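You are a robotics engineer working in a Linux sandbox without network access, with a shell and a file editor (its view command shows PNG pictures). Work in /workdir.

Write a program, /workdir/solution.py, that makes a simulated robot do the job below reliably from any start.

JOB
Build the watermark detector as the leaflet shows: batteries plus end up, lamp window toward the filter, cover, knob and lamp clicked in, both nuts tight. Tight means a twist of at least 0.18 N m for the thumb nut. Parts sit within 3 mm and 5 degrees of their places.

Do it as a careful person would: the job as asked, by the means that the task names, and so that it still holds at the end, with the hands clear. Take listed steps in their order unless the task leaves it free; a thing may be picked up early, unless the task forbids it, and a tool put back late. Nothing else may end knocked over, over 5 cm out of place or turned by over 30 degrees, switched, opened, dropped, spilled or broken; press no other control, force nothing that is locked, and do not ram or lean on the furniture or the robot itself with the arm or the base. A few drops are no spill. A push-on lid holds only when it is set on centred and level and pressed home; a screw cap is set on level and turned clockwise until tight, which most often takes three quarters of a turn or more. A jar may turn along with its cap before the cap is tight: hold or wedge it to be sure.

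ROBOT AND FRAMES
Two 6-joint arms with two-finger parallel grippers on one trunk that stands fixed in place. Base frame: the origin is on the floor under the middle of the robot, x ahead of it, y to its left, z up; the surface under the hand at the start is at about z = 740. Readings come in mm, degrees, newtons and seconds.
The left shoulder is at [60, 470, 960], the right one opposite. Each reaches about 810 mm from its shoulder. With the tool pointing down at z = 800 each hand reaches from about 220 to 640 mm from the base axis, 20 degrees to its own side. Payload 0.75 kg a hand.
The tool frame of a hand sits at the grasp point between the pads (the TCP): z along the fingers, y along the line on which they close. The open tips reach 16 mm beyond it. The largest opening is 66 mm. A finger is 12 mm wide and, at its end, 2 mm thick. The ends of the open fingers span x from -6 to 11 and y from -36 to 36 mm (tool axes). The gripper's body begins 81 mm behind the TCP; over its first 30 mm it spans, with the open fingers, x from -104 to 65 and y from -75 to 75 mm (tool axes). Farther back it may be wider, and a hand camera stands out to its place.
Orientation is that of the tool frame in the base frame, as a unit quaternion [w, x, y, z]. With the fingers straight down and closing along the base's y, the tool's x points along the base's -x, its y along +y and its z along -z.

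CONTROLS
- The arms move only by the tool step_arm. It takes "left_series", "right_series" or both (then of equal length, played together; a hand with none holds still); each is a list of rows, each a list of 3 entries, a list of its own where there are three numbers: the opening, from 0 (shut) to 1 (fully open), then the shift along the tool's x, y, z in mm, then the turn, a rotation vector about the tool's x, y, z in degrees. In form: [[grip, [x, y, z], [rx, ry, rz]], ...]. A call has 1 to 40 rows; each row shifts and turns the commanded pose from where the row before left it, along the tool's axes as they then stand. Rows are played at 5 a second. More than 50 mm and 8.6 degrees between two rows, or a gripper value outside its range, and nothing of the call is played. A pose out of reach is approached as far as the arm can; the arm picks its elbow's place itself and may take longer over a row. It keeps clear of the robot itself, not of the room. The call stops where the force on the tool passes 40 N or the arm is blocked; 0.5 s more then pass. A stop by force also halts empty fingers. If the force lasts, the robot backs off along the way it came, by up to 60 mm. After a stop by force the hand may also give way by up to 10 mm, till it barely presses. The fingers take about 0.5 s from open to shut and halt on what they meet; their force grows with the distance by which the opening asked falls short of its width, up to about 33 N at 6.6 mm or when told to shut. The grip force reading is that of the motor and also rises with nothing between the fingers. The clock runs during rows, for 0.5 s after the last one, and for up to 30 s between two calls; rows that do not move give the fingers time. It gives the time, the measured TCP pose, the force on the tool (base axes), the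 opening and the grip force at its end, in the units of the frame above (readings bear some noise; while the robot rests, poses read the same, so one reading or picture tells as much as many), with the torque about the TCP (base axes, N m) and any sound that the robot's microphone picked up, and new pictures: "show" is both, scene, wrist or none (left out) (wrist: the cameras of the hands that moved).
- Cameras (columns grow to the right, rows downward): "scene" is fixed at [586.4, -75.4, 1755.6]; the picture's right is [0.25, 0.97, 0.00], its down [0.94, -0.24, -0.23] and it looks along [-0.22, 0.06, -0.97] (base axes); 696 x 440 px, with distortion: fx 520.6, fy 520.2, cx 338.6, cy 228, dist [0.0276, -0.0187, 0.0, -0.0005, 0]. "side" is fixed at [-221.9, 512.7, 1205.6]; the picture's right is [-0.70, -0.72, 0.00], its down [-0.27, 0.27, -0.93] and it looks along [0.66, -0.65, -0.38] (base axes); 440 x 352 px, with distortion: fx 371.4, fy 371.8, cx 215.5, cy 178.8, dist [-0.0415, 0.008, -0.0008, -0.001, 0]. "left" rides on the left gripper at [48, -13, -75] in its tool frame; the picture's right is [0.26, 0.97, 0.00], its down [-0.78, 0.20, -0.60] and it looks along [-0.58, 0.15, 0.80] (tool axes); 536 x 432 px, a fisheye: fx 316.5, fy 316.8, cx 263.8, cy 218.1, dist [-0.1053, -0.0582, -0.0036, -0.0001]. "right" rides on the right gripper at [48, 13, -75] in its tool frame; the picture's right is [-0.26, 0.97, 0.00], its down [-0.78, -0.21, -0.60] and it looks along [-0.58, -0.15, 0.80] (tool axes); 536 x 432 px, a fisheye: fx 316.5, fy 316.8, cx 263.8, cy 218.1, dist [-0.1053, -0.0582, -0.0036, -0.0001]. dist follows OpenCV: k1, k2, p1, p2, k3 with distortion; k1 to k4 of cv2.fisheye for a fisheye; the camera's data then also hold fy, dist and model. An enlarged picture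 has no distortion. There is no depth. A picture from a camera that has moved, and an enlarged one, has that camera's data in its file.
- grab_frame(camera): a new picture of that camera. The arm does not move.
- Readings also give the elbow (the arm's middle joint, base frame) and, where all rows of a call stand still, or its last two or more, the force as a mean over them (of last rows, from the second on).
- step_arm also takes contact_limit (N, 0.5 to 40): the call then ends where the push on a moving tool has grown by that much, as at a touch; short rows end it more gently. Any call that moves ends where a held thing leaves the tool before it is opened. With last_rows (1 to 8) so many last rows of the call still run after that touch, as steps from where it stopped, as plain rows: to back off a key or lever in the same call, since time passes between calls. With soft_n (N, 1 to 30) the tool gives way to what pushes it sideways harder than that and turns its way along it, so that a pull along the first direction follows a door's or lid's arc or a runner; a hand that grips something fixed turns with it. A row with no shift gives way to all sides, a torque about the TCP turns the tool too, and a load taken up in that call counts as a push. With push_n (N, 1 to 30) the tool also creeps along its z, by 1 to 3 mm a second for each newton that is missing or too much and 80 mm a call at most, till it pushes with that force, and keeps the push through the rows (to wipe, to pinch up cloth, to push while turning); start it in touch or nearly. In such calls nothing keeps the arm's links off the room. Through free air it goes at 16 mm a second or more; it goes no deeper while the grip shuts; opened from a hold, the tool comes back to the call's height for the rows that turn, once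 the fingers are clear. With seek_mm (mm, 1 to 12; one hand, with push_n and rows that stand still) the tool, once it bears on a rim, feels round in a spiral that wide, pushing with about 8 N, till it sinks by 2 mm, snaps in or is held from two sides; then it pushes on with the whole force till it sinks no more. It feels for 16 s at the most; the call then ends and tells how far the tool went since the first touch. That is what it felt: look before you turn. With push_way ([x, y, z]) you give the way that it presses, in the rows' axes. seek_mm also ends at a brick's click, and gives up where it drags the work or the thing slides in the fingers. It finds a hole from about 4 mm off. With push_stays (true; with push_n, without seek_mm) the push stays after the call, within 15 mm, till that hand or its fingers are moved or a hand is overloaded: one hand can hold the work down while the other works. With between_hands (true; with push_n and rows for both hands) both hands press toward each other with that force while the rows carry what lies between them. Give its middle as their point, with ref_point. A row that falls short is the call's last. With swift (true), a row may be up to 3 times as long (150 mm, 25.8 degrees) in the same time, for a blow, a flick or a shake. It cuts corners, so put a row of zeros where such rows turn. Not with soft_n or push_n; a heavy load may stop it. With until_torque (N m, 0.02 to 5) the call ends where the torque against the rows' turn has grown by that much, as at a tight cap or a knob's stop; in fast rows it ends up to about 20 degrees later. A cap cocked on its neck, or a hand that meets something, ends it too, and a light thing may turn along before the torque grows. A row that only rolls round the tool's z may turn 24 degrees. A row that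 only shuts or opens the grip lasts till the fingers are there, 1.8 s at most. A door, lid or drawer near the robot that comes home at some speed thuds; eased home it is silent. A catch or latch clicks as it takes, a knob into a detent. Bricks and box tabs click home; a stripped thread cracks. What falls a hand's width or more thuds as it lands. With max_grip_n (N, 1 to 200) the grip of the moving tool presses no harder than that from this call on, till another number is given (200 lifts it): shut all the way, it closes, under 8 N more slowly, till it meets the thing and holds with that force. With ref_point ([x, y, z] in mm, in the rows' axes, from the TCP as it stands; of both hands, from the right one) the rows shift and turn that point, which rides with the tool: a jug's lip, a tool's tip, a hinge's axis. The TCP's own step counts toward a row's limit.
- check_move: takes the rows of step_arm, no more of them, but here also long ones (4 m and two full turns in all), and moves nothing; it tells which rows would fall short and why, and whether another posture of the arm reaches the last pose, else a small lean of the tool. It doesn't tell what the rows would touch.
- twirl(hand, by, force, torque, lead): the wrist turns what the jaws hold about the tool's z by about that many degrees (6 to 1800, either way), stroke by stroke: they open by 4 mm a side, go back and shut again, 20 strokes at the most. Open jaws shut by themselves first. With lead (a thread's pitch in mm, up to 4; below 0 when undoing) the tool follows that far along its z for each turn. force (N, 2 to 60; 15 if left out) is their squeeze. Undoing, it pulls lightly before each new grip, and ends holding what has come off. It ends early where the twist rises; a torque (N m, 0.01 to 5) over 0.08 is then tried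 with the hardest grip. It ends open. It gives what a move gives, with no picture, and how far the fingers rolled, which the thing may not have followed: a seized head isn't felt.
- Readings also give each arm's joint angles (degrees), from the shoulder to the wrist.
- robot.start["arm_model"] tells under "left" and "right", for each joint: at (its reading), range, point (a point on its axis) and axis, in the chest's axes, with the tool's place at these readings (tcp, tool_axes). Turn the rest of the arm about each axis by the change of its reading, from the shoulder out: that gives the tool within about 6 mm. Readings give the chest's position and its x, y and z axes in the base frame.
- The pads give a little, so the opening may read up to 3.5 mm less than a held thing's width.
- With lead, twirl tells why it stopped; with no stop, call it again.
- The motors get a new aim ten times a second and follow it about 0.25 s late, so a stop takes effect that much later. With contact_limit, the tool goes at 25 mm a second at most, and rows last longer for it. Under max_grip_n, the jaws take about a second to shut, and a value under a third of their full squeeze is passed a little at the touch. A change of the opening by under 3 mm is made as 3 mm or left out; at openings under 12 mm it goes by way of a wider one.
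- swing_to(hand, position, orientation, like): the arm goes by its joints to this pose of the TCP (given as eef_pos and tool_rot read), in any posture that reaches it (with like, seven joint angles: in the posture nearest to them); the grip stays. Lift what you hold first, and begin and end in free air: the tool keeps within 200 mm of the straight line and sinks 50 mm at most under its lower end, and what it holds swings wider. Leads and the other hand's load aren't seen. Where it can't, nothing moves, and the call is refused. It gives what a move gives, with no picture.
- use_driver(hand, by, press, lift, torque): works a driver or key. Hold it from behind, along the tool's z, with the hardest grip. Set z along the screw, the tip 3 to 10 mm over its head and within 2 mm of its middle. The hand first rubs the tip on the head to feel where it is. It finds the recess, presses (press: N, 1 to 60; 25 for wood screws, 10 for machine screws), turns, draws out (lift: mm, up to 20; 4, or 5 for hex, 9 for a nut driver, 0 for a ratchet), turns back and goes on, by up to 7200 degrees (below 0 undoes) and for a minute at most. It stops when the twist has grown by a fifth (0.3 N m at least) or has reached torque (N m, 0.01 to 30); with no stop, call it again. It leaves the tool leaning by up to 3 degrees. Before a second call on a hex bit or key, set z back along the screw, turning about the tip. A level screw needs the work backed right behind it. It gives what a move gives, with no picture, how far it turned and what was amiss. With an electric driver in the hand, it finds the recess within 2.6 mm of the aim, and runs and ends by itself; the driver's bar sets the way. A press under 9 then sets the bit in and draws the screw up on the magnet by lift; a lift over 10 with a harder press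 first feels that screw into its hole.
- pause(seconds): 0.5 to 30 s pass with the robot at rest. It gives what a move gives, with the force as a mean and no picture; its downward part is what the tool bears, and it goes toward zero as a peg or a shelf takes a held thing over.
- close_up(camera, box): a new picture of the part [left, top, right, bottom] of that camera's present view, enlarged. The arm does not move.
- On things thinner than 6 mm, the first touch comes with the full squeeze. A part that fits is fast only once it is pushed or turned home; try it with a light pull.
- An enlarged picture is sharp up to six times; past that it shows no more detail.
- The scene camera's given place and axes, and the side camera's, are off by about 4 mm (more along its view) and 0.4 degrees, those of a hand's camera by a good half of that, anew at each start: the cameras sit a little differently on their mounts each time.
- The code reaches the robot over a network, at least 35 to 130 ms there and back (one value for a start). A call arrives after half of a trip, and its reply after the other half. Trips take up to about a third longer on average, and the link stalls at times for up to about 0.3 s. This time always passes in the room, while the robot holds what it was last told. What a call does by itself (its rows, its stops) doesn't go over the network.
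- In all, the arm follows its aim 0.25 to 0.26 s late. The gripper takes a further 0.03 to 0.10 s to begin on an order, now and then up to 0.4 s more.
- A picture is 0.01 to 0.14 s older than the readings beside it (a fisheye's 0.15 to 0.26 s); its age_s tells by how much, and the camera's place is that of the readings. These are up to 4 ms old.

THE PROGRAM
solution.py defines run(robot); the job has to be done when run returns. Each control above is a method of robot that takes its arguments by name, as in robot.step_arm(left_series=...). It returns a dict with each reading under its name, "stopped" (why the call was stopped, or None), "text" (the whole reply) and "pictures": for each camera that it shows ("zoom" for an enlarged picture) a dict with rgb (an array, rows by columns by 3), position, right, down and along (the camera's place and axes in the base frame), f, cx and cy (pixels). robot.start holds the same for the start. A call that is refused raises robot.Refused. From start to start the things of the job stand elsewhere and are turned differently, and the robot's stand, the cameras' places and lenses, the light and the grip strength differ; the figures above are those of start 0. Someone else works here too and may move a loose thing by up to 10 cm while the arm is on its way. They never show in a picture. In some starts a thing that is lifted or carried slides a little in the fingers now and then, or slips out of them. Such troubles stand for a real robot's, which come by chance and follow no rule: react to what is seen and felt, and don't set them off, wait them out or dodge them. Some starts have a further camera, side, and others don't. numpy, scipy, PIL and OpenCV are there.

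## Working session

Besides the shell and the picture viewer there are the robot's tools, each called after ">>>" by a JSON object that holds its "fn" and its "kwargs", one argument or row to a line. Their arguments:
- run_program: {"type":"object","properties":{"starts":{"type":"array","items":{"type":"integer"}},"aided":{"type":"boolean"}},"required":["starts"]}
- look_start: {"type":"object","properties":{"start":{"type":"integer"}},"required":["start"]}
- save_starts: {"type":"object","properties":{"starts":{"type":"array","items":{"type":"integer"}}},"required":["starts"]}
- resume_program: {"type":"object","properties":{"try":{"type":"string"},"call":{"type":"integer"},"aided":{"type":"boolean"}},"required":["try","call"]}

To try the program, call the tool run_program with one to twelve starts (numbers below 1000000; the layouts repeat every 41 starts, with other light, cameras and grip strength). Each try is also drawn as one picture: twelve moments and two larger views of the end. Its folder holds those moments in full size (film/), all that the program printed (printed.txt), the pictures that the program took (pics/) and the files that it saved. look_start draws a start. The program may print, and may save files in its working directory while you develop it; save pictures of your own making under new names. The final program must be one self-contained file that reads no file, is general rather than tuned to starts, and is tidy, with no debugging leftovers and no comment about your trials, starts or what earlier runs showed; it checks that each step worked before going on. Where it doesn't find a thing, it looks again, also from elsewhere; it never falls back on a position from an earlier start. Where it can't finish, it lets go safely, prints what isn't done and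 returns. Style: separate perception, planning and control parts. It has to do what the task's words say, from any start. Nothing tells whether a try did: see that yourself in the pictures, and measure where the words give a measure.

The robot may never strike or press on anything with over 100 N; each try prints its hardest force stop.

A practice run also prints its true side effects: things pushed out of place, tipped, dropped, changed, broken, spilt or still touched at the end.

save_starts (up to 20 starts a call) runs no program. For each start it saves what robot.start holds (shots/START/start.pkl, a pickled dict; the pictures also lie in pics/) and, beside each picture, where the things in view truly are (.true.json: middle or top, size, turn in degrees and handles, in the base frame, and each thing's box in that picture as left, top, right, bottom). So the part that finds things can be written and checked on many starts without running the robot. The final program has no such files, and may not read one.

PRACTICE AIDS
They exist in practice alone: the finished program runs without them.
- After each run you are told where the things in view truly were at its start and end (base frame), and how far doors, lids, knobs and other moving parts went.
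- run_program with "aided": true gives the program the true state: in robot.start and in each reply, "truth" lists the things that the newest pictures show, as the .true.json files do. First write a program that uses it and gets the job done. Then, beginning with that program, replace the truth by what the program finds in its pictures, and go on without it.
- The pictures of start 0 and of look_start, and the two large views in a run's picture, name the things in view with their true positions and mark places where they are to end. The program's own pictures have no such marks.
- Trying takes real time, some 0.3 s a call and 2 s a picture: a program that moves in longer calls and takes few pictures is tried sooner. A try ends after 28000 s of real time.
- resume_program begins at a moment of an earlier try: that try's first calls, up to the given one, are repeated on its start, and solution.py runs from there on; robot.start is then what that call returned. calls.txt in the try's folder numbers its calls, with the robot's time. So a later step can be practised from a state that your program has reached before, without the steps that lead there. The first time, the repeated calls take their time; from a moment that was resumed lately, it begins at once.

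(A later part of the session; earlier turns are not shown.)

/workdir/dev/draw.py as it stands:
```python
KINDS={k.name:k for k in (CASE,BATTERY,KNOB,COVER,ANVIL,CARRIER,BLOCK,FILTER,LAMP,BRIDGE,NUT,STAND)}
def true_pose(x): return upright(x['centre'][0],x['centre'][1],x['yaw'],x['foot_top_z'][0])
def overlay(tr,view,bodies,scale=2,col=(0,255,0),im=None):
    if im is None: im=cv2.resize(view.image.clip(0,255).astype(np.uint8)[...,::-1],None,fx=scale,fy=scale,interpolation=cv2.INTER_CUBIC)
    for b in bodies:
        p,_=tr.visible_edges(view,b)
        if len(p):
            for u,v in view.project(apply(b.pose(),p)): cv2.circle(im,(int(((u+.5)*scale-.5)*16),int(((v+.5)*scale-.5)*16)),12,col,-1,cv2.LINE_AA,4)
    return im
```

```bash
cd /workdir; cat src/c_models.py src/d_tracking.py
```

```text
# ======================================================================================
# Models of the fingers and of the kit
# ======================================================================================

TABLE = 740.0
DECK = 32.0
SHAFT_TOP = 44.0
BRACKET_TOP = 56.0
STUD_TOP = 104.0


def rectangle(x0, x1, y0, y1):
    return [(x0, y0), (x1, y0), (x1, y1), (x0, y1)]


def centred(width, depth, x=0.0, y=0.0):
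    return rectangle(x - width / 2, x + width / 2, y - depth / 2, y + depth / 2)


class Solid:
    """A convex body."""

    def __init__(self, corners):
        self.corners = np.array(corners, float)
        self.planes = np.unique(ConvexHull(self.corners).equations.round(5), axis=0)

    def holds(self, points, growth):
        return (points @ self.planes[:, :3].T + self.planes[:, 3] < growth).all(axis=-1)

    def hides(self, points, eye, growth):
        """Whether the body, grown a little, cuts the line from each point to the eye."""
        near = points @ self.planes[:, :3].T + self.planes[:, 3] - growth
        far = self.planes[:, :3] @ eye + self.planes[:, 3] - growth
        crossing = near / np.where(abs(near - far) < 1e-9, 1e-9, near - far)
        enters = np.where(near > 0, np.where(far > 0, 2.0, crossing), 0.0).max(axis=1)
        leaves = np.where((near <= 0) & (far > 0), crossing, 1.0).min(axis=1)
        return enters < leaves


class Shape:
    """The edges, the bulk and the colours of a rigid thing."""

    def __init__(self, spacing=3.0):
        self.spacing = spacing
        self.points, self.tangents = [], []
        self.rods, self.solids, self.patches = [], [], []

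    def line(self, start, end):
        start, end = np.array(start, float), np.array(end, float)
        count = max(2, round(np.linalg.norm(end - start) / self.spacing))
        self.points.append(np.linspace(start, end, count + 2)[1:-1])
        self.tangents.append(np.tile(unit(end - start), (count, 1)))
        return self

    def outline(self, corners, z):
        for k, corner in enumerate(corners):
            self.line((*corners[k - 1], z), (*corner, z))
        return self

    def circle(self, radius, z, x=0.0, y=0.0):
        spokes = ring(1.0, max(10, round(2.4 * radius)))
        self.points.append(np.c_[spokes * radius + [x, y], np.full(len(spokes), z)])
        self.tangents.append(np.c_[-spokes[:, 1], spokes[:, 0], np.zeros(len(spokes))])
        return self

    def bulk(self, corners, low, high):
        self.solids.append(Solid([(*corner, z) for corner in corners for z in (low, high)]))
        return self

    def cage(self, corners, low, high):
        for corner in corners:
            self.line((*corner, low), (*corner, high))
        return self.outline(corners, low).outline(corners, high)

    def box(self, width, depth, height):
        return self.cage(centred(width, depth), 0, height).bulk(centred(width, depth), 0, height)

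    def rod(self, radius, low, high, x=0.0, y=0.0):
        self.rods.append((np.array([x, y]), radius, np.arange(low + 2, high - 1.5, 2.5)))
        return self.bulk(ring(radius, 16) + [x, y], low, high)

    def paint(self, colour, normal, xs, ys, zs):
        self.patches.append((colour, np.array(normal, float), np.array(list(itertools.product(xs, ys, zs)), float)))
        return self

    def paint_box(self, colour, size):
        for axis, sign in itertools.product(range(3), (-1, 1)):
            spans = [np.array([-0.38, 0.38]) * length for length in size]
            spans[axis] = np.array([sign * size[axis] / 2])
            self.paint(colour, sign * np.eye(3)[axis], spans[0], spans[1], spans[2] + size[2] / 2)
        return self

    def paint_round(self, colour, radius, zs):
        for x, y in ring(1.0, 12):
            self.paint(colour, (x, y, 0), [radius * x], [radius * y], zs)
        return self

    def edges(self, eye):
        """Points on the edges, and on the outlines of rods as an eye sees them, with tangents."""
        points, tangents = list(self.points), list(self.tangents)
        for middle, radius, heights in self.rods:
            toward = eye[:2] - middle
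            spread = np.arccos(radius / max(radius, np.hypot(*toward)))
            for angle in np.arctan2(toward[1], toward[0]) + np.array([-spread, spread]):
                foot = middle + radius * np.array([np.cos(angle), np.sin(angle)])
                points.append(np.c_[np.tile(foot, (len(heights), 1)), heights])
                tangents.append(np.tile([0.0, 0.0, 1.0], (len(heights), 1)))
        return np.concatenate(points), np.concatenate(tangents)

    def corners(self):
        return np.concatenate([solid.corners for solid in self.solids])


# Cross-sections of a finger: z, lowest and highest x, inner and outer y beyond half the gap.
FINGER_SECTIONS = np.array([[TIP, -0.8, 9.2, 0.0, 1.7], [-40.0, -20.6, 20.2, 5.4, 25.6],
                            [-50.0, -24.0, 33.0, 6.3, 30.0], [-81.0, -30.0, 36.0, 6.3, 42.0]])


def fingers_shape(gap):
    shape = Shape(spacing=2.0)
    for sign in (1, -1):
        sections = [[(x, sign * (gap / 2 + y), z) for x, y in rectangle(*spans)] for z, *spans in FINGER_SECTIONS]
        shape.solids += [Solid(lower + upper) for lower, upper in zip(sections, sections[1:])]
        tip, root = np.array(sections[:2])
        shape.line(tip[0], tip[1]).line(tip[1], tip[0])
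        for corner in range(3):
            shape.line(tip[corner], 0.25 * tip[corner] + 0.75 * root[corner])
    return shape


def case_shape():
    shape = Shape(spacing=4.0).cage(centred(184, 119.8), 2, DECK).bulk(centred(184, 119.8), 2, DECK)
    shape.paint("blue", (0, 0, 1), (-86, -40, 82), (-48, 0, 48), [DECK])
    shape.circle(13.75, DECK, -66, 6).circle(13.75, DECK, -66, 36).rod(2.9, DECK, SHAFT_TOP, -66, -38)
    shape.outline(centred(45.6, 9.7, 22, 20), DECK).outline(centred(41.4, 21.7, 22, 42), DECK)
    for sign in (1, -1):
        half = [(16.4, 23), (16.4, 26.2), (31.7, 26.2), (31.7, -26.2), (16.4, -26.2), (16.4, -23), (28.2, -23), (28.2, 23)]
        corners = np.array(half) * [sign, 1] + [22, -14]
        shape.cage(corners, DECK, BRACKET_TOP)
        for wall in ([0, 1, 2, 7], [2, 3, 6, 7], [3, 4, 5, 6]):
            shape.bulk(corners[wall], DECK - 1, BRACKET_TOP)
        shape.rod(2.9, DECK, STUD_TOP, 22 + 42 * sign, -14)
    return shape


def battery_shape():
    shape = Shape().rod(13, 0, 48).circle(13, 0).circle(13, 48).circle(3.2, 50)
    shape.paint_round("green", 13, (8, 30)).paint_round("yellow", 13, [42])
    return shape.paint("grey", (0, 0, 1), (-6, 6), (-6, 6), [48]).paint("grey", (0, 0, -1), (-6, 6), (-6, 6), [0])


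def knob_shape():
    shape = Shape().rod(11, 0, 15.2).circle(10.9, 0.3).circle(10.9, 15.2).circle(3.5, 0)
    shape.paint("dark", (0, 0, 1), (-5, 5), (-5, 5), [16]).paint("dark", (0, 0, -1), (-5, 5), (-5, 5), [0])
    return shape.paint_round("dark", 11, [8])


def nut_shape():
    shape = Shape().rod(13.5, 3, 14).circle(13.5, 3).circle(13.6, 14).circle(3.1, 14)
    shape.circle(3.1, 0).circle(7, 0).bulk(ring(7, 12), 0, 3)
    shape.paint("brass", (0, 0, 1), (-6, 6), (-6, 6), [14]).paint("brass", (0, 0, -1), (-7, 7), (-7, 7), [3])
    return shape.paint_round("brass", 13.5, [8])


def cover_shape():
    return Shape().box(34, 64, 40).outline(centred(29, 59), 0).paint_box("blue", (34, 64, 40))


def carrier_shape():
    shape = Shape().box(54, 44, 10).paint_box("red", (54, 44, 10))
    return shape.outline(centred(27, 32), 10)


def lamp_shape():
    shape = Shape().box(40, 20, 52).paint_box("pale", (40, 20, 52))
    shape.paint("yellow", (0, -1, 0), (-8, -3, 3, 8), [-10], (39, 42, 45))
    return shape.paint("pale", (0, 1, 0), (-8, -3, 3, 8), [10], (39, 42, 45))


def bridge_shape():
    shape = Shape().outline(centred(106, 44), 9).bulk(centred(106, 44), 0, 9)
    shape.paint("grey", (0, 0, 1), (-44, -24, 24, 44), (-14, 14), [9])
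    return shape.circle(16.1, 9).circle(3.9, 9, 42).circle(3.9, 9, -42)


def leaflet_shape():
    shape = Shape(spacing=10.0)
    board = [(-210, 0, 1), (210, 0, 1), (210, 135, 265), (-210, 135, 265)]
    for k, corner in enumerate(board):
        shape.line(board[k - 1], corner)
    shape.solids.append(Solid(board + [(-210, 193, 0), (210, 193, 0)]))
    return shape


@dataclass(eq=False)
class Kind:
    """A sort of thing. It looks the same in `turns` turns about its z axis, and upside down if `plain`.

    Fingers take it across its middle or at one of its `handles` (x, y, yaw, width), with their
    tips `grip_height` above its foot.
    """
    name: str
    size: tuple
    shape: Shape
    turns: int = 2
    grip_height: float = 2.5
    handles: tuple = ()
    plain: bool = False

    @property
    def is_round(self):
        return self.turns > 2

    @property
    def radius(self):
        return self.size[0] / 2 if self.is_round else np.hypot(*self.size[:2]) / 2

    @property
    def middle(self):
        return np.array([0.0, 0.0, self.size[2] / 2])

    def rests(self):
        """The ways in which it can lie on the origin: upright, upside down, and on its sides."""
        width, depth, height = self.size
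        ways = [(height, turn()), (height, turn(x=180)), (depth, turn(x=90)), (width, turn(y=90)),
                (depth, turn(x=-90)), (width, turn(y=-90))]
        return [shift(z=tall / 2) @ way @ shift(*-self.middle) for tall, way in ways]

    def distinct_rests(self):
        """Those of its rests that can be told apart."""
        rests = self.rests()[:{1: 6, 2: 4}.get(self.turns, 3)]
        return rests[:1] + rests[2:] if self.plain else rests

    def way_of(self, pose):
        """The number of the rest that a pose is nearest to."""
        return int(np.argmax([rest[2, :3] @ pose[2, :3] for rest in self.rests()]))

    def flips(self, pose):
        """A pose, and those after half a turn about each axis through the middle."""
        return [pose @ shift(*self.middle) @ way @ shift(*-self.middle)
                for way in (turn(), turn(z=180), turn(x=180), turn(y=180))]

    def twins(self, pose):
        return [pose @ turn(z=360 * k / self.turns) for k in range(self.turns)]


def plain_box(name, colour, size, grip_height):
    return Kind(name, size, Shape().box(*size).paint_box(colour, size), grip_height=grip_height, plain=True)


CASE = Kind("detector case", (184, 120, DECK), case_shape(), turns=1, grip_height=35,
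            handles=((-2, -14, 0, 53), (46, -14, 0, 53), (-14.5, -14, 90, 17), (58.5, -14, 90, 17)))
BATTERY = Kind("battery", (26, 26, 50), battery_shape(), turns=24, grip_height=27)
KNOB = Kind("dimmer knob", (22, 22, 16), knob_shape(), turns=24, grip_height=4)
COVER = Kind("battery cover", (34, 64, 40), cover_shape(), grip_height=16)
ANVIL = plain_box("anvil plate", "dark", (54, 44, 12), grip_height=3)
CARRIER = Kind("stamp carrier", (54, 44, 10), carrier_shape())
BLOCK = plain_box("acrylic block", "clear", (54, 44, 28), grip_height=9)
FILTER = plain_box("orange filter", "orange", (44, 8, 62), grip_height=44)
LAMP = Kind("plug-in lamp", (40, 20, 52), lamp_shape(), turns=1, grip_height=30)
BRIDGE = Kind("pressure bridge", (106, 44, 9), bridge_shape(), handles=((34.5, 0, 90, 37), (-34.5, 0, 90, 37)))
NUT = Kind("thumb nut", (27, 27, 14), nut_shape(), turns=24, grip_height=4.5)
STAND = Kind("filter stand", (60, 32, 16), Shape().box(60, 32, 16))
LEAFLET = Kind("leaflet", (420, 193, 265), leaflet_shape(), turns=1)
TABLE_TOP = Kind("table", (2000, 2000, TABLE), Shape().bulk(centred(2000, 2000), 0, TABLE))
STAND_FLOOR = 4.0
LEAFLET_SLOPE = 265 / 135
THREAD_PITCH, THREAD_START = 1.0, 97.3


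@dataclass(eq=False)
class Socket:
    """A part's place on the case: its foot meets the mouth at `mouth` and is home at `seat`."""
    kind: Kind
    x: float
    y: float
    mouth: float
    seat: float
    clicks: bool = False

    def at(self, height):
        return shift(self.x, self.y, height)


# The steps of the leaflet, in its order.
SOCKETS = [
    Socket(BATTERY, -66, 36, DECK, 18), Socket(BATTERY, -66, 6, DECK, 18),
    Socket(KNOB, -66, -38, SHAFT_TOP, DECK, clicks=True), Socket(COVER, -66, 21, 66, DECK, clicks=True),
    Socket(ANVIL, 22, -14, BRACKET_TOP, DECK), Socket(CARRIER, 22, -14, BRACKET_TOP, 44),
    Socket(BLOCK, 22, -14, BRACKET_TOP, 54), Socket(FILTER, 22, 20, DECK, 18),
    Socket(LAMP, 22, 42, DECK, 18, clicks=True), Socket(BRIDGE, 22, -14, STUD_TOP, 82),
    Socket(NUT, -20, -14, STUD_TOP, 91), Socket(NUT, 64, -14, STUD_TOP, 91),
]
# ======================================================================================
# Perception: pictures, and one Kalman filter over the arms, the cameras and the things
# ======================================================================================

CAMERA_MOUNT = {"left": [48, -13, -75, -31.17, -23.95, 72.44], "right": [48, 13, -75, -25.67, -33.39, 100.8]}
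HAND_PLAY = np.array([1.0, 1.0, 1.0, 0.25, 0.25, 0.25])
WOOD_HUE, WOOD_LIGHT = np.array([0.15, 0.23], np.float32), 4.9
DIRECTIONS = 8


def on_table(spread, twist):
    """The doubt about a thing that stands flat on something."""
    return [spread, spread, 0.05, 0.05, 0.05, twist]


def in_space(spread, twist):
    """The doubt about a thing that may shift and turn in all ways."""
    return [spread] * 3 + [twist] * 3


def tones_of(rgb):
    """Log red over green, log green over blue, and log green."""
    logs = np.log(np.asarray(rgb, np.float32) + 6)
    return np.stack([logs[..., 0] - logs[..., 1], logs[..., 1] - logs[..., 2], logs[..., 1]], axis=-1)


def colours_of(rgb, wood):
    """For each colour name, which pixels may be of it; `wood` is the tone of the table."""
    tones = tones_of(rgb) - wood
    red, yellow, light = tones[..., 0] + WOOD_HUE[0], tones[..., 1] + WOOD_HUE[1], tones[..., 2]
    grey = (abs(red) < 0.08) & (abs(yellow) < 0.12)
    return {
        "wood": (red > 0.075) & (red < 0.33) & (yellow > np.maximum(0.12, 0.9 * red)) & (yellow < 0.42) & (light > -1.3),
        "blue": (yellow < 0.06) & (red + yellow < np.where(light < -0.4, 0.07, -0.09)),
        "red": (red > 0.33) & (yellow < 0.55 * red),
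        "orange": (red > 0.19) & (yellow > 0.9 * red) & (red + yellow > 0.5),
        "yellow": (yellow > 0.5) & (red < 0.5 * yellow),
        "brass": (yellow > np.where(light > 0.35, 0.1, 0.4)) & (red < 0.55 * yellow),
        "green": (red < -0.05) & (yellow > 0.15),
        "grey": grey,
        "dark": grey & (light < 0.1) | (light < -0.6) & (abs(red - 0.1) < 0.2) & (yellow < 0.35),
        "pale": (abs(red - 0.05) < 0.12) & (abs(yellow - 0.12) < 0.18) & (light > -0.7),
        "clear": (abs(red) < 0.11) & (abs(yellow - 0.11) < 0.13) & (abs(light) < 0.45),
    }


class View:
    """One picture, with its lens and the frame of the camera that took it."""

    def __init__(self, picture, camera):
        self.camera = camera
        self.image = cv2.GaussianBlur(picture["rgb"].astype(np.float32), (0, 0), 0.8)
        self.focal = np.array([picture["f"], picture.get("fy", picture["f"])])
        self.centre = np.array([picture["cx"], picture["cy"]])
< truncated lines 348-379 >
...0].clip(0, self.valid.shape[1] - 1)

    def colours_at(self, points):
        return self.image[self.cells(self.project(points))]

    def edge_maps(self, blur):
        """For each direction, how near each pixel is to an edge across that direction."""
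        if not self._edge_maps:
            across, down = self.slopes()
            angles = np.linspace(0, np.pi, DIRECTIONS, endpoint=False, dtype=np.float32)
            steep = [np.linalg.norm(across * np.cos(angle) + down * np.sin(angle), axis=2) for angle in angles]
            self._edge_maps[0] = []
            for k, layer in enumerate(steep):
                sharp = layer - np.maximum(1.5 * steep[k - DIRECTIONS // 2], cv2.blur(layer, (9, 9))) - self.grain
                sharp = (255 * np.clip(sharp / (2 + self.grain), 0, 1) * self.valid).astype(np.uint8)
                self._edge_maps[0].append(cv2.dilate(sharp, np.ones((3, 3))))
        if blur not in self._edge_maps:
            self._edge_maps[blur] = np.array([cv2.GaussianBlur(layer, (0, 0), blur) for layer in self._edge_maps[0]])
        return self._edge_maps[blur]

    def edge_scores(self, pixels, normals, rates, steps, blur):
        """For each of many steps, which move pixels at given rates, how well they then lie on edges."""
        layers = np.rint(np.arctan2(normals[:, 1], normals[:, 0]) / np.pi * DIRECTIONS).astype(int) % DIRECTIONS
        scores = []
        for some in np.array_split(steps, 1 + len(steps) // 700):
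            moved = pixels + (some @ rates.reshape(-1, steps.shape[1]).T).reshape(len(some), -1, 2)
            nearness = self.edge_maps(blur)[(layers, *self.cells(moved))]
            scores.append(np.minimum(nearness * (max(1.0, blur / 1.8) / 255), 1.0).mean(axis=1))
        return np.concatenate(scores)

    def nearest_edges(self, pixels, normals, spread):
        """The distance along each normal to the likeliest edge, and how clear that edge is."""
        reach = np.ceil(2.5 * spread) + 2
        steps = np.arange(-reach, reach + 0.1, 0.5)
        places = pixels[:, None] + steps[:, None] * normals[:, None]
        sideways = (normals[:, ::-1] * [1, -1])[:, None]
        profile = sum(cv2.remap(self.image, (places + k * sideways).astype(np.float32), None, cv2.INTER_CUBIC,
                                borderMode=cv2.BORDER_REPLICATE) for k in (-1.5, 0.0, 1.5)) / 3
        steep = np.linalg.norm(profile[:, 2:] - profile[:, :-2], axis=2)
        before, here, after = steep[:, :-2], steep[:, 1:-1], steep[:, 2:]
        peak = (here > before) & (here >= after)
        offsets = steps[2:-2] + peak * 0.25 * (before - after) / np.minimum(before - 2 * here + after, -1e-6)
        clear = peak * np.clip((here - 1.5 * self.grain) / (2.5 + self.grain), 0, 1)
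        best = np.arange(len(pixels)), (clear * here**0.3 * np.exp(-0.22 * (offsets / spread) ** 2)).argmax(axis=1)
        return offsets[best], clear[best]


class Frame:
    """A pose within a parent frame. The filter shifts and turns it along the parent's axes."""
    freedoms = 6

    def __init__(self, parent, local):
        self.parent, self.local, self.slot = parent, local, None

    def base(self):
        return self.parent.pose() if self.parent else np.eye(4)

    def pose(self):
        return self.base() @ self.local

    def moved(self, local, step):
        after = turn(*step[3:]) @ local
        after[:3, 3] = local[:3, 3] + step[:3]
        return after

    def twists(self):
        """How the world's origin would shift, and the world turn, with each freedom."""
        axes, spins = self.base()[:3, :3], np.radians(self.base()[:3, :3])
        return np.block([[axes, np.cross(self.pose()[:3, 3], spins.T).T], [np.zeros((3, 3)), spins]])

    def chain(self):
        return [self] + (self.parent.chain() if self.parent else [])


class Joints(Frame):
    """An arm whose joints lie off their readings by an offset and by a sag under gravity."""
    freedoms = 12

    def __init__(self, side):
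        super().__init__(None, np.zeros(self.freedoms))
        self.side, self.readings, self.loads = side, np.zeros(6), np.zeros(6)

    def read(self, readings):
        self.readings, self.loads = readings, -jacobian(self.side, readings)[2] / 10

    def angles(self):
        return self.readings + self.local[:6] + self.local[6:] * self.loads

    def readings_for(self, pose):
        angles = joint_angles(self.side, pose)
        return angles - self.local[:6] + self.local[6:] * jacobian(self.side, angles)[2] / 10

    def pose(self):
        return tool_pose(self.side, self.angles())

    def moved(self, local, step):
        return local + step

    def twists(self):
        rates = jacobian(self.side, self.angles())
        spins = np.radians(rates[3:])
        twists = np.r_[rates[:3] + np.cross(self.pose()[:3, 3], spins.T).T, spins]
        return np.c_[twists, twists * self.loads]


class Thing(Frame):
    """A thing on the table (no parent), in a hand or on another thing."""

    def __init__(self, kind, parent, local):
        super().__init__(parent, local)
        self.kind, self.shape = kind, kind.shape
        self.front_known = kind is not LAMP

    def middle(self):
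        return apply(self.pose(), self.kind.middle)

    def top(self):
        return apply(self.pose(), self.shape.corners())[:, 2].max()


class Hand(Frame):
    """The true tool frame, which has some play about where the joints put it."""

    def __init__(self, side):
        super().__init__(Joints(side), np.eye(4))
        self.side, self.joints = side, self.parent
        self.camera = Frame(self, pose_of(CAMERA_MOUNT[side]))
        self.shape, self.seen_at = fingers_shape(FULL_GAP), np.zeros(6)

    def readings_for(self, pose):
        return self.joints.readings_for(pose @ inverse(self.local))


class Tracker:
    """Keeps all frames with their joint uncertainty, and corrects them by the edges in pictures."""

    def __init__(self):
        self.covariance, self.frames, self.things = np.zeros((0, 0)), [], []
        self.random = np.random.default_rng(0)
        self.hands = {side: Hand(side) for side in SIDES}
        for hand in self.hands.values():
            self.add(hand.joints, [1.0, 1.0, 1.0, 2.0, 2.0, 2.0, 0.0, 0.6, 0.8, 0.8, 0.8, 0.0])
            self.add(hand, HAND_PLAY)
            self.add(hand.camera, [2.0, 2.0, 2.5, 0.2, 0.2, 0.2])

    def add(self, frame, doubt):
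        frame.slot = len(self.covariance) + np.arange(frame.freedoms)
        self.covariance = np.pad(self.covariance, (0, frame.freedoms))
        self.frames.append(frame)
        if isinstance(frame, Thing):
            self.things.append(frame)
        self.loosen(frame, doubt)
        return frame

    def remove(self, thing):
        self.things.remove(thing)
        self.frames.remove(thing)
        self.covariance = np.delete(np.delete(self.covariance, thing.slot, 0), thing.slot, 1)
        for frame in self.frames:
            frame.slot = frame.slot - thing.freedoms * (frame.slot[0] > thing.slot[0])

    def loosen(self, frame, doubt):
        self.covariance[frame.slot, frame.slot] += np.square(doubt)

    def attach(self, thing, parent, doubt, pose=None):
        """Makes a thing ride on another frame from now on."""
        pose = thing.pose() if pose is None else pose
        thing.parent = parent
        thing.local = inverse(thing.base()) @ pose
        self.covariance[thing.slot, :] = self.covariance[:, thing.slot] = 0.0
        self.loosen(thing, doubt)

    def renew_play(self, hand):
        """Forgets a hand's play as far as the arm has moved since its last picture."""
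        kept = 0.97 * np.exp(-np.linalg.norm(hand.joints.readings - hand.seen_at) / 25)
        hand.local, hand.seen_at = pose_of(kept * six_of(hand.local)), hand.joints.readings
        self.covariance[hand.slot, :] *= kept
        self.covariance[:, hand.slot] *= kept
        self.loosen(hand, HAND_PLAY * np.sqrt(1 - kept**2))

    def snapshot(self):
        return self.covariance.copy(), {frame: frame.local for frame in self.frames}

    def restore(self, snapshot):
        """Goes back to a snapshot, and forgets the things that were added since."""
        self.covariance, self.frames = snapshot[0].copy(), list(snapshot[1])
        self.things[:] = [frame for frame in self.frames if isinstance(frame, Thing)]
        for frame, local in snapshot[1].items():
            frame.local = local

    def in_sight(self, view, body, points):
        """Which of a body's own points show in a view."""
        pose, eye = body.pose(), view.camera.pose()[:3, 3]
        world = apply(pose, points)
        shown = view.valid[view.cells(view.project(world))]
        bearings = unit(world - eye)
        for screen in dict.fromkeys(self.things + [body, view.camera.parent or body]):
            place = screen.pose()
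            outline = unit(apply(place, screen.shape.corners()) - eye)
            axis = unit(outline.mean(axis=0))
            behind = shown & (bearings @ axis > (outline @ axis).min() - 0.002)
            if behind.any():
                back = inverse(place)
                for solid in screen.shape.solids:
                    shown[behind] &= ~solid.hides(apply(back, world[behind]), apply(back, eye),
                                                  -0.15 if screen is body else 0.8)
        return shown

    def visible_edges(self, view, body):
        points, tangents = body.shape.edges((inverse(body.pose()) @ view.camera.pose())[:3, 3])
        shown = self.in_sight(view, body, points)
        return points[shown], tangents[shown]

    def wood_near(self, view, point):
        """The tone of the bare table round a point, which tells the colour of the light there."""
        around = np.concatenate([ring(radius, 24) for radius in np.geomspace(25, 300, 16)]) + point[:2]
        around = np.c_[around, np.full(len(around), TABLE)]
        around = around[self.in_sight(view, Thing(TABLE_TOP, None, np.eye(4)), around)][:90]
        return np.median(tones_of(view.colours_at(around)), axis=0) if len(around) else np.r_[WOOD_HUE, WOOD_LIGHT]

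    def colour_score(self, view, thing):
        """The share of a thing's visible patches that have the colour they should."""
        eye = (inverse(thing.pose()) @ view.camera.pose())[:3, 3]
        patches = [(colour, point) for colour, normal, points in thing.shape.patches for point in points
                   if unit(eye - point) @ normal > 0.12]
        points = np.array([point for _, point in patches])
        colours = colours_of(view.colours_at(apply(thing.pose(), points)), self.wood_near(view, thing.middle()))
        right = np.array([colours[colour][k] for k, (colour, _) in enumerate(patches)])
        shown = self.in_sight(view, thing, points)
        return right[shown].sum() / max(shown.sum(), 2)

    def linearise(self, view, body, points, tangents):
        """The pixels of edge points, their normals, and how the pixels move with the state."""
        pose, to_camera = body.pose(), inverse(view.camera.pose())
        world = apply(pose, points)
        pixels, *nudged = [view.pixels(apply(to_camera, world + step)) for step in np.r_[[[0, 0, 0]], 0.1 * np.eye(3)]]
        rates = np.stack([10 * (moved - pixels) for moved in nudged], axis=2)
        normals = unit(np.einsum("nij,nj->ni", rates, tangents @ pose[:3, :3].T))[:, ::-1] * [-1, 1]
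        twists = np.zeros((6, len(self.covariance)))
        for frame in set(body.chain()) ^ set(view.camera.chain()):
            twists[:, frame.slot] = frame.twists() * (1 if frame in body.chain() else -1)
        return pixels, normals, np.concatenate([rates, np.cross(world[:, None], rates)], axis=2), twists

    def search(self, view, pixels, normals, rates, doubt):
        """Tries many twists within a covariance; returns the one that best lays pixels on edges."""
        values, vectors = np.linalg.eigh(doubt)
        root = vectors * np.sqrt(values.clip(0))
        some = slice(None, None, max(1, len(pixels) // 110))
        moves = (rates[some] @ root).reshape(-1, 6)
        values, vectors = np.linalg.eigh(moves.T @ moves / len(moves))
        tries = 1.3 * self.random.standard_normal((int(np.clip(40 * np.sqrt(1 + values / 3).prod(), 300, 9000)), 6))
        tries[0] = 0.0
        for blur in (4.0, 4.0, 2.0, 2.0, 2.0):
            scores = view.edge_scores(pixels[some], normals[some], moves, tries, blur)
            best = tries[np.argsort(0.002 * (tries**2).sum(axis=1) - scores)[:25]]
            steps = self.random.standard_normal((600, 6)) * np.minimum(0.5, 0.35 * blur / np.sqrt(values.clip(1e-9)))
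            tries = np.r_[best, np.repeat(best, 24, axis=0) + steps @ vectors.T]
        return root @ best[0]

    def align(self, view, body, doubt=None, needed=0.55, search=True):
        """Fits a body's edges to a view. Returns the share that match, or 0 if the fit is refused."""
        edges = self.visible_edges(view, body)
        if len(edges[0]) < 16:
            return 0.0
        before = self.snapshot()
        if doubt is not None:
            self.loosen(body, doubt)
        pixels, normals, rates, twists = self.linearise(view, body, *edges)
        prior = twists @ self.covariance @ twists.T
        gain = self.covariance @ twists.T
        involved = set(body.chain()) | set(view.camera.chain())

        def move(pull, frames):
            for frame, local in before[1].items():
                if frame in frames:
                    frame.local = frame.moved(local, gain[frame.slot] @ pull)

        pull = np.zeros(6)
        if search and np.einsum("nij,jk,nik->n", rates, prior, rates).mean() > 2.5**2:
            pull = np.linalg.pinv(prior, rcond=1e-14) @ self.search(view, pixels, normals, rates, prior)
        for k, spread in enumerate((2.5, 1.8, 1.3, 1.0, 0.8, 0.8)):
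            move(pull, involved)
            edges = self.visible_edges(view, body) if k in (0, 3) else edges
            if len(edges[0]) < 16:
                self.restore(before)
                return 0.0
            pixels, normals, rates, _ = self.linearise(view, body, *edges)
            offsets, clear = view.nearest_edges(pixels, normals, spread)
            rows = np.einsum("ni,nij->nj", normals, rates)
            noise = 0.4**2 + 0.15**2 * (rows[:, :3] ** 2).sum(axis=1)
            weights = clear / (1 + (offsets / (1.5 * spread)) ** 2) ** 2 / noise * min(0.5, 50 / len(rows))
            information = rows.T @ (rows * weights[:, None])
            blend = np.linalg.inv(np.eye(6) + information @ prior)
            pull = blend @ (rows.T @ (weights * offsets) + information @ prior @ pull)
        share = np.mean((offsets**2 < 6 * noise) & (clear > 0.25))
        if share < needed or pull @ prior @ pull > 40:
            self.restore(before)
            return 0.0
        move(pull, self.frames)
        self.covariance -= gain @ blend @ information @ gain.T
        self.covariance = (self.covariance + self.covariance.T) / 2
        return share
```

```bash
cd /workdir; cat dev/trace.py dev/brief.sh dev/lib2.py; cat src/a_geometry.py src/b_kinematics.py
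```

```text
# ---- dev instrumentation ----
import sys,os,time,pickle,traceback
exec(open('/workdir/dev/draw.py').read())
np.set_printoptions(suppress=True,linewidth=220,precision=2)
cv2.setNumThreads(1)
class Tr: calls=0; t=0; truth=[]; depth=0; looks=0; job=None; t0=time.time()
def log(*a): print('%4d %5.0fs'%(Tr.calls,Tr.t),' '*Tr.depth,*a,file=Tr.out)
def short(k): return k.name.split()[-1][:5]
class Spy:
    def __init__(s,r): s._r=r; s.start=r.start; s.Refused=r.Refused
    def __getattr__(s,n):
        f=getattr(s._r,n)
        def g(**k):
            try: r=f(**k)
            except s.Refused as e: log('REFUSED',n,e); raise
            Tr.calls+=1; Tr.t=r.get('time_s',Tr.t)
            if r.get('truth') and r['pictures']: Tr.truth=r['truth']
            odd=[l for l in r['text'].split('\n') if not l.startswith(('left_','right_','time_s','chest','left joints','right joints'))]
            if odd and n not in('grab_frame','close_up'): log('TEXT',n,' / '.join(odd)[:400])
            return r
        return g
def desc(a):
    if isinstance(a,Arm): return a.side
    if isinstance(a,(Thing,Socket)): return short(a.kind)
    if isinstance(a,Route): return '%s %s %s direct%d'%(a.side,short(a.part.kind),desc(a.grasp),a.direct)
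    if isinstance(a,Grasp): return 'w%.0f lean%.0f'%(a.width,lean_of(a.tool))
    if isinstance(a,np.ndarray) and a.shape==(4,4): return str(a[:3,3].round())
    return '' if isinstance(a,(list,np.ndarray)) and np.size(a,0)>3 else str(a)[:30]
def traced(cls,name):
    f=getattr(cls,name)
    def g(s,*a,**k):
        log(name.upper(),*[desc(x) for x in a]); Tr.depth+=1
        try: return f(s,*a,**k)
        except Trouble as e:
            if not hasattr(e,'told'): log('TROUBLE',e); e.told=1
            raise
        finally: Tr.depth-=1
    setattr(cls,name,g)
for c in (Job,Hands):
    for n in list(vars(c)):
        if not n.startswith('_') and n not in('look','held','travel','park','open_sockets','watch','grasp_on','attempt','accept','mind_table','build','reach','lift','grip','release','lower','confirm','go_to_nut','turn_nut','fetch','slack','peer'): traced(c,n)
def shown(cls,name,fmt):
    f=getattr(cls,name)
    def g(s,*a,**k):
        r=f(s,*a,**k); o=fmt(s,r,*a)
        if o: log(name,o)
        return r
    setattr(cls,name,g)
def terr(t):
    T=[x for x in Tr.truth if x['name']==t.kind.name]
    return '%.0f'%min(np.linalg.norm(x['centre']-t.middle()) for x in T) if T else ''
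shown(Eyes,'glance',lambda s,r:r and 'GONE '+str([short(t.kind) for t in r]))
def found(s,r,*a):
    r=s.scene.missing_kinds()
    return ('MISSING '+str([short(k) for k in r]) if r else '')+' '.join('%s:%d:%s'%(short(t.kind),t.kind.way_of(t.pose()),terr(t)) for t in s.scene.loose_parts())+' ODD '+str([(x['name'],x['centre'],x['tilt']) for x in Tr.truth if x['tilt']>8 or any(x['name']==k.name for k in r)])
shown(Eyes,'survey',found); shown(Eyes,'seek',found)
shown(Finder,'adopt',lambda s,r,m:(m.score<.75 or Tr.calls>60) and '%s %.2f'%(short(m.kind),m.score))
shown(Scene,'lose',lambda s,r,p:'%s %s'%(short(p.kind),s.lost_at))
shown(Arm,'roll',lambda s,r,*a:a[0]>0 and '%.0f of %.0f %s T %.2f gap %.1f'%(r[0],a[0],r[1],s.twist(),s.gap))
shown(Job,'screw',lambda s,r,*a:'%s %s true %s'%(r,np.array([s.slack(k) for k in STUDS if k in s.fitted]),[(x['centre'][2],x['tilt']) for x in Tr.truth if x['centre'][2]>820 and x['name'] in(NUT.name,BRIDGE.name)]))
Arm.force=property(lambda s:np.array(s.reply[s.side+'_ft_force']))
_align=Tracker.align
def align(s,view,body,*a,**k):
    r=_align(s,view,body,*a,**k); Tr.shares.setdefault(body,[]).append(round(float(r),2)); return r
Tracker.align=align; Tr.shares={}
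_look=Eyes.look
def look(s,hand,picture,focus=None,**k):
    Tr.shares={}; case=s.scene.case; c0=inverse(hand.pose())@case.pose(); f0=inverse(hand.pose())@focus.pose() if focus else None
    save('look%04d'%Tr.calls,(s.scene,hand,focus,picture,Tr.truth))
    r=_look(s,hand,picture,focus,**k); o='look %s fing%s case%s d%s'%(hand.side[0],Tr.shares.get(hand,''),Tr.shares.get(case,''),(inverse(hand.pose())@case.pose()-c0)[:3,3].round(1))
    o+=' seen%d'%len(r)
    if focus and focus is not case:
        o+=' %s%s d%s'%(short(focus.kind),Tr.shares.get(focus,''),six_of(inverse(f0)@inverse(hand.pose())@focus.pose()).round(1))
        rel=inverse(case.pose())@focus.pose()
        if focus.parent and abs(rel[:2,3]).max()<100:
            o+=' incase%s lean%.1f yaw%.1f'%(rel[:3,3].round(1),lean_of(rel),wrap(yaw_of(rel),180))
            T=[x for x in Tr.truth if x['name']==focus.kind.name]; C=[x for x in Tr.truth if x['name']==CASE.name]
            if T and C:
                x=min(T,key=lambda x:np.linalg.norm(x['centre']-focus.middle())); o+=' TRUE%s z%s t%s'%(apply(inverse(true_pose(C[0])),x['centre'])[:2].round(1),x['foot_top_z'][0]-740,x['tilt'])
    log(o)
    v=View(picture,hand.camera); im=overlay(s.tracker,v,[t for t in s.scene.things if t is not focus]+[hand],1.5)
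    if focus in s.scene.things: overlay(s.tracker,v,[focus],1.5,(255,0,255),im)
    cv2.putText(im,str(Tr.calls),(5,30),0,1,(0,255,255),2); cv2.imwrite('ov/%04d.jpg'%Tr.calls,im); return r
Eyes.look=look
_play=Arm.play
def play(s,commands,**k):
    q0=s.readings; c0=s.command
    try: return _play(s,commands,**k)
    finally: pickle.dump(dict(call=Tr.calls,side=s.side,q0=q0,c0=c0,cmds=np.array(commands),q=s.readings,c=s.command,head=s.heading,lag=s.lag(s.readings),F=s.force,who=[f.name for f in traceback.extract_stack()[:-1] if f.name!='g'][-4:],gap=s.gap),Tr.moves); Tr.moves.flush()
Arm.play=play
_trim=Arm.trim
def trim(s,frame,goal,*a,**k):
    m=s.miss(frame,goal); c=Tr.calls; r=_trim(s,frame,goal,*a,**k); log('trim',m,'->',s.miss(frame,goal),'n',Tr.calls-c,'h %.1f'%(frame.pose()[2,3]-goal[2,3])); return r
Arm.trim=trim
_dip=Arm.dip
def dip(s,d,*a,**k):
    p=s.hand.pose(); F=s.force; r=_dip(s,d,*a,**k); log('dip %.1f'%d,'moved',(s.hand.pose()-p)[:3,3],'F',s.force); return r
Arm.dip=dip
def told(name):
    f=getattr(Arm,name)
    def g(s,*a,**k):
        p=s.hand.pose(); r=f(s,*a,**k); log(name,*[desc(x) for x in a[:1]],'moved',(s.hand.pose()-p)[:3,3],'F',s.force); return r
    setattr(Arm,name,g)
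told('rub'); told('press')
_sf=Arm.set_fingers
def sf(s,o,**k): _sf(s,o,**k); log('fingers %.0f -> %.1f'%(o,s.gap),'F',s.force)
Arm.set_fingers=sf
def _shared(): return [v for k,v in sorted(globals().items()) if isinstance(v,Kind)]+SOCKETS+[v.shape for k,v in sorted(globals().items()) if isinstance(v,Kind)]
class Pk(pickle.Pickler):
    def persistent_id(s,o):
        if isinstance(o,Spy): return 'robot'
        if isinstance(o,View): return 'none'
        if isinstance(o,type) and globals().get(o.__name__) is o: return 'g:'+o.__name__
        if isinstance(o,Kind): return 'k:'+o.name
        if isinstance(o,Socket): return 's:%d'%SOCKETS.index(o)
        if isinstance(o,Shape):
            for k in globals().values():
                if isinstance(k,Kind) and k.shape is o: return 'h:'+k.name
class Un(pickle.Unpickler):
    def persistent_load(s,i):
        if i=='robot': return Tr.robot
        if i=='none': return None
        if i[0]=='g': return globals()[i[2:]]
        if i[0]=='s': return SOCKETS[int(i[2:])]
        k=[k for k in globals().values() if isinstance(k,Kind) and k.name==i[2:]][0]
        return k if i[0]=='k' else k.shape
import gzip
def save(name,o):
    with gzip.open('st/'+name+'.pkl','wb',1) as f: Pk(f).dump(o)
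def load(path): return Un(gzip.open(path)).load()
def checkpoint(cls,name):
    f=getattr(cls,name)
    def g(s,*a,**k): save('%04d_%s'%(Tr.calls,name),(s,a)); return f(s,*a,**k)
    setattr(cls,name,g)
for n in ('fit','make_room','run_down','tighten','free_hand','survey'):
    if hasattr(Job,n): checkpoint(Job,n)
_run=run
def run(robot):
    Tr.out=open('out.txt','w',1); Tr.moves=open('moves.pkl','wb'); os.makedirs('ov',exist_ok=True); os.makedirs('st',exist_ok=True); Tr.robot=Spy(robot)
    try: (globals().get('experiment') or _run)(Tr.robot)
    except Exception: log(traceback.format_exc()); print('EXC',traceback.format_exc()[-300:])
    log('END real %.0f cpu %.0f'%(time.time()-Tr.t0,time.process_time()))
#!/bin/bash
# brief.sh out.txt [from] [to]
awk -v a=${2:-0} -v b=${3:-99999} '$1+0>=a && $1+0<=b' $1 | sed -E 's/ +[0-9]+s +/ /; s/ fing(\[[^]]*\])? / /; s/ d\[[^]]*\]//g; s/ +/ /g; s/\[ /[/g' | cut -c1-${W:-170}
exec(open('/workdir/dev/lib.py').read())
import gzip
class Un(pickle.Unpickler):
    def find_class(s,m,n):
        if n in globals() and isinstance(globals()[n],type) and not m.startswith(('numpy','scipy','builtins')): return globals()[n]
        return super().find_class(m,n)
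    def persistent_load(s,i):
        if i in('robot','none'): return None
        if i[0]=='g': return globals()[i[2:]]
        if i[0]=='s': return SOCKETS[int(i[2:])]
        k=[k for k in globals().values() if isinstance(k,Kind) and k.name==i[2:]][0]
        return k if i[0]=='k' else k.shape
def load(path): return Un(gzip.open(path)).load()
def moves(path):
    f=open(path,'rb'); out=[]
    while True:
        try: out.append(pickle.load(f))
        except EOFError: return out
"""Builds the watermark detector with two soft arms, guided by edge models of its parts.

Lengths are in mm and angles in degrees. A pose is a 4 x 4 matrix, and a thing's own frame
has its origin in the middle of its foot, with z up.
"""
import functools
import itertools
from dataclasses import dataclass

import cv2
import numpy as np
from scipy.spatial import ConvexHull
from scipy.spatial.transform import Rotation

# ======================================================================================
# Geometry
# ======================================================================================


def unit(v):
    v = np.asarray(v, float)
    return v / np.maximum(np.linalg.norm(v, axis=-1, keepdims=True), 1e-9)


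def wrap(angle, period=360.0):
    return (angle + period / 2) % period - period / 2


def shift(x=0.0, y=0.0, z=0.0):
    pose = np.eye(4)
    pose[:3, 3] = x, y, z
    return pose


def turn(x=0.0, y=0.0, z=0.0):
    """The pose that turns by a rotation vector."""
    pose = np.eye(4)
    pose[:3, :3] = cv2.Rodrigues(np.radians([float(x), float(y), float(z)]))[0]
    return pose


def pose_of(six):
    """A pose from a shift and a rotation vector."""
    pose = turn(*six[3:])
    pose[:3, 3] = six[:3]
    return pose


def six_of(pose):
    """The shift and the rotation vector of a pose."""
    return np.r_[pose[:3, 3], np.degrees(cv2.Rodrigues(pose[:3, :3].copy())[0].ravel())]


def inverse(pose):
    back = np.eye(4)
    back[:3, :3] = pose[:3, :3].T
    back[:3, 3] = -pose[:3, :3].T @ pose[:3, 3]
    return back


def apply(pose, points):
    return np.asarray(points, float) @ pose[:3, :3].T + pose[:3, 3]


def yaw_of(pose):
    return np.degrees(np.arctan2(pose[1, 0], pose[0, 0]))


def lean_of(pose):
    """The angle between a pose's z axis and the vertical line."""
    return np.degrees(np.arccos(min(1.0, abs(pose[2, 2]))))


def upright(x, y, yaw, z):
    return pose_of([x, y, z, 0.0, 0.0, yaw])


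def ring(radius, count):
    angles = np.arange(count) * 2 * np.pi / count
    return radius * np.c_[np.cos(angles), np.sin(angles)]


# ======================================================================================
# The robot's build
# ======================================================================================

SIDES = ("left", "right")
SHOULDER = {"left": np.array([60.0, 470.0, 960.0]), "right": np.array([60.0, -470.0, 960.0])}
UPPER_ARM, ELBOW_OFFSET, FOREARM, HAND = 300.0, 59.55, 300.0, 199.9
JOINT_LOW = np.array([-175.0, -104.0, 14.0, -175.0, 12.0, -175.0])
JOINT_HIGH = np.array([175.0, 70.0, 178.0, 175.0, 126.0, 175.0])
FULL_GAP = 66.0
TIP = 16.0


def joint_frames(side, q):
    """The frames of the six joints and of the tool."""
    waist = shift(*SHOULDER[side]) @ turn(z=q[0])
    shoulder = waist @ turn(y=q[1])
    elbow = shoulder @ pose_of([ELBOW_OFFSET, 0, UPPER_ARM, 0, q[2], 0])
    forearm = elbow @ pose_of([0, 0, FOREARM, 0, 0, q[3]])
    wrist = forearm @ turn(y=q[4])
    roll = wrist @ turn(z=q[5])
    return waist, shoulder, elbow, forearm, wrist, roll, roll @ shift(z=HAND)


def tool_pose(side, q):
    return joint_frames(side, q)[-1]


def jacobian(side, q):
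    """The tool's shift (mm) and turn (degrees) in base axes for a degree of each joint."""
    frames = joint_frames(side, q)
    axes = np.array([frame[:3, k] for frame, k in zip(frames, (2, 1, 1, 2, 1, 2))])
    levers = frames[-1][:3, 3] - np.array([frame[:3, 3] for frame in frames[:6]])
    return np.r_[np.radians(np.cross(axes, levers)).T, axes.T]


def joint_angles(side, pose):
    """The joint angles for a tool pose; the elbow is straight where it is too far."""
    wrist = pose[:3, 3] - HAND * pose[:3, 2] - SHOULDER[side]
    upper = np.hypot(UPPER_ARM, ELBOW_OFFSET)
    bend = np.arccos(np.clip((wrist @ wrist - upper**2 - FOREARM**2) / (2 * upper * FOREARM), -1, 1))
    slope = np.arctan2(np.hypot(*wrist[:2]), wrist[2])
    slope -= np.arctan2(FOREARM * np.sin(bend), upper + FOREARM * np.cos(bend))
    offset = np.arctan2(ELBOW_OFFSET, UPPER_ARM)
    arm = np.degrees([np.arctan2(wrist[1], wrist[0]), slope - offset, bend + offset])
    rest = (turn(z=arm[0]) @ turn(y=arm[1] + arm[2])).T @ pose
    return np.r_[arm, np.degrees([np.arctan2(rest[1, 2], rest[0, 2]),
                                  np.arccos(np.clip(rest[2, 2], -1, 1)),
                                  np.arctan2(rest[2, 1], -rest[2, 0])])]


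def joint_margin(side, pose):
    """How far the tightest joint is from its limit; below zero the pose is out of reach."""
    q = joint_angles(side, pose)
    return (np.minimum(q - JOINT_LOW, JOINT_HIGH - q) * [1, 2.5, 1, 1, 1, 0.5]).min()
```

```bash
cd /workdir; for s in 0 1 2 3 5 6 7 8 12 37; do echo "== $s"; grep -E 'TROUBLE|crack|END|EXC|thud|GONE' runs/018_start$s/out.txt | cut -c1-160 | head -14; done; tail -5 /tmp/mem.log
```

```text
== 0
 656   893s  END real 1672 cpu 75
== 1
 404   543s    TROUBLE the plug-in lamp is not where it was
 759  1106s  END real 2059 cpu 84
== 2
  45    69s    TROUBLE the detector case is not where it was
  61    85s    TROUBLE the detector case is not where it was
 119   178s     TROUBLE the thumb nut is not where it was
 179   264s   TROUBLE stopped in row 7 (right hand): the held thing left the tool; the commanded pose is now the measured one
 833  1172s  END real 2250 cpu 99
== 3
 785  1106s  END real 2082 cpu 85
== 5
  30    48s     TROUBLE the dimmer knob is not where it was
 534   713s    TROUBLE the pressure bridge does not go home
 892  1242s  END real 2299 cpu 98
== 6
 573   656s    TROUBLE the pressure bridge does not go home
 888  1100s  END real 2118 cpu 88
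== 7
 347   457s    TROUBLE the acrylic block is not where it was
 527   678s    TROUBLE the pressure bridge does not go home
 530   681s    TROUBLE there is no room for the pressure bridge
 533   686s    TROUBLE there is no room for the pressure bridge
 536   690s    TROUBLE there is no room for the pressure bridge
 539   695s    TROUBLE there is no room for the pressure bridge
 542   700s    TROUBLE there is no room for the pressure bridge
 545   704s    TROUBLE there is no room for the pressure bridge
 548   709s     TROUBLE there is no room for the pressure bridge
 551   714s     TROUBLE there is no room for the pressure bridge
 554   718s     TROUBLE there is no room for the pressure bridge
 554   718s  END real 1256 cpu 88
== 8
  95   130s    TROUBLE the battery is not where it was
 745  1025s  END real 1877 cpu 86
== 12
 150   240s    TROUBLE the battery is not where it was
 497   700s    TROUBLE the pressure bridge does not go home
 605   845s   TROUBLE the thumb nut does not sit in its place
 723  1035s   TROUBLE the thumb nut is not in sight
 744  1068s   TROUBLE the thumb nut is not in sight
 765  1102s   TROUBLE the thumb nut is not in sight
 786  1135s   TROUBLE the thumb nut is not in sight
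 799  1154s     TROUBLE the thumb nut is not where it was
 814  1183s     TROUBLE the thumb nut is not where it was
 834  1230s   TROUBLE the thumb nut is not in sight
 837  1240s  END real 2220 cpu 168
== 37
 688   928s  END real 1704 cpu 80
14:08:55 323 3663 0.00 13 11 4 3 3 3 2 2 1 0 0 0 0
14:09:55 318 3668 0.00 13 11 4 3 3 3 2 2 1 0 0 0 0
14:10:55 318 3668 0.00 13 11 4 3 3 3 2 2 1 0 0 0 0
14:11:55 311 3675 0.00 13 11 4 3 3 3 2 1 1 0 0 0 0
14:12:55 312 3674 0.00 13 11 4 3 3 3 2 2 1 0 0 0 0
```

```bash
cd /workdir; W=200 dev/brief.sh runs/018_start7/out.txt 470 530
```

```text
 470 dip 4.0 moved [0.32 0.1 -0.89] F [-11. -6.1 16.1]
 471 press 8 moved [-0.22 -0.1 -0.49] F [1.7 1.5 16.6]
 472 TEXT step_arm heard: snap
 472 press 14 moved [-0.49 -0.24 -3.69] F [6.2 5.1 12.6]
 474 look r case[0.98] seen5 lamp[0.98] incase[22.3 42.2 18.2] lean0.5 yaw-0.1 TRUE[22.6 41.3] z18.0 t1
 476 fingers 47 -> 46.8 F [2.1 1.3 -0.2]
 478 look r case[0.94] seen6 lamp[1.0] incase[22.2 42. 18.1] lean0.3 yaw-0.1 TRUE[21.9 41.9] z18.0 t0
 478 FIT bridg
 478 TAKE right bridg w44 lean0 direct1
 480 look r case[0.88] seen2 bridg[0.99]
 481 trim [-0.26 -0.78 -0.03] -> [-0.26 -0.78 -0.03] n 0 h 0.6
 483 look r case[0.82] seen2 bridg[0.99]
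 483 trim [0.14 0.55 0.2 ] -> [0.14 0.55 0.2 ] n 0 h 3.0
 484 dip 3.0 moved [-1.95 -0.96 -4.61] F [-0.4 -0.6 0.6]
 485 trim [0.21 0.81 0.2 ] -> [-0.27 0.68 0.75] n 1 h -1.8
 486 fingers 0 -> 43.2 F [-4.3 -2.4 6.8]
 488 look r case[0.8] seen2 bridg[0.99]
 489 ENTER right bridg [22. -14. 82.]
 491 look r case[1.0] seen4 bridg[0.99] incase[23.3 -13.5 119.3] lean0.2 yaw-0.5 TRUE[22.9 -13.3] z118.0 t1
 493 look r case[1.0] seen4 bridg[0.99] incase[21.2 -13.6 109.6] lean0.4 yaw-0.0 TRUE[20.8 -14.1] z109.0 t1
 497 trim [0.18 0.61 0.04] -> [0.05 -0.07 0.05] n 4 h 1.5
 498 dip 6.5 moved [-1.41 -0.6 -6.39] F [-0.2 -1. -0.9]
 499 look r case[0.98] seen4 bridg[0.98] incase[22.8 -14.8 100.3] lean0.3 yaw-0.1 TRUE[23. -14.7] z98.0 t1
 499 PUSH_HOME right bridg [22. -14. 82.]
 502 dip 4.0 moved [0.05 0.01 -0.01] F [-4.4 -4.4 20.7]
 504 look r case[1.0] seen4 bridg[0.99] incase[21.2 -13.3 88.2] lean0.5 yaw0.1 TRUE[20.8 -14.1] z88.0 t0
 509 trim [1.74 2.09 -0.08] -> [0.87 0.53 0.05] n 4 h 9.9
 511 dip 4.0 moved [0.09 -0. 0. ] F [-6.8 -5.9 12.5]
 513 look r case[0.96] seen4 bridg[0.99] incase[20.8 -13.3 88.2] lean0.1 yaw0.0 TRUE[21.5 -13.4] z88.0 t0
 518 trim [1.01 1.92 0.18] -> [0.53 0.96 0.01] n 4 h 9.6
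 520 dip 4.0 moved [0. 0. 0.09] F [-3.3 -4. 17.2]
 522 look r case[0.98] seen4 bridg[1.0] incase[20.7 -13.4 88.2] lean0.2 yaw-0.3 TRUE[21.5 -13.4] z88.0 t1
 527 trim [1.89 2.06 0.33] -> [0.75 0.74 0.24] n 4 h 11.7
 527 TROUBLE the pressure bridge does not go home
 527 FREE_HAND right
 530 look r case[0.98] seen4 bridg[0.99] incase[23.3 -13.3 121.1] lean0.3 yaw-0.2 TRUE[23.8 -12.1] z120.0 t1
 530 SET_DOWN right
 530 TROUBLE there is no room for the pressure bridge
 530 FREE_HAND right
```

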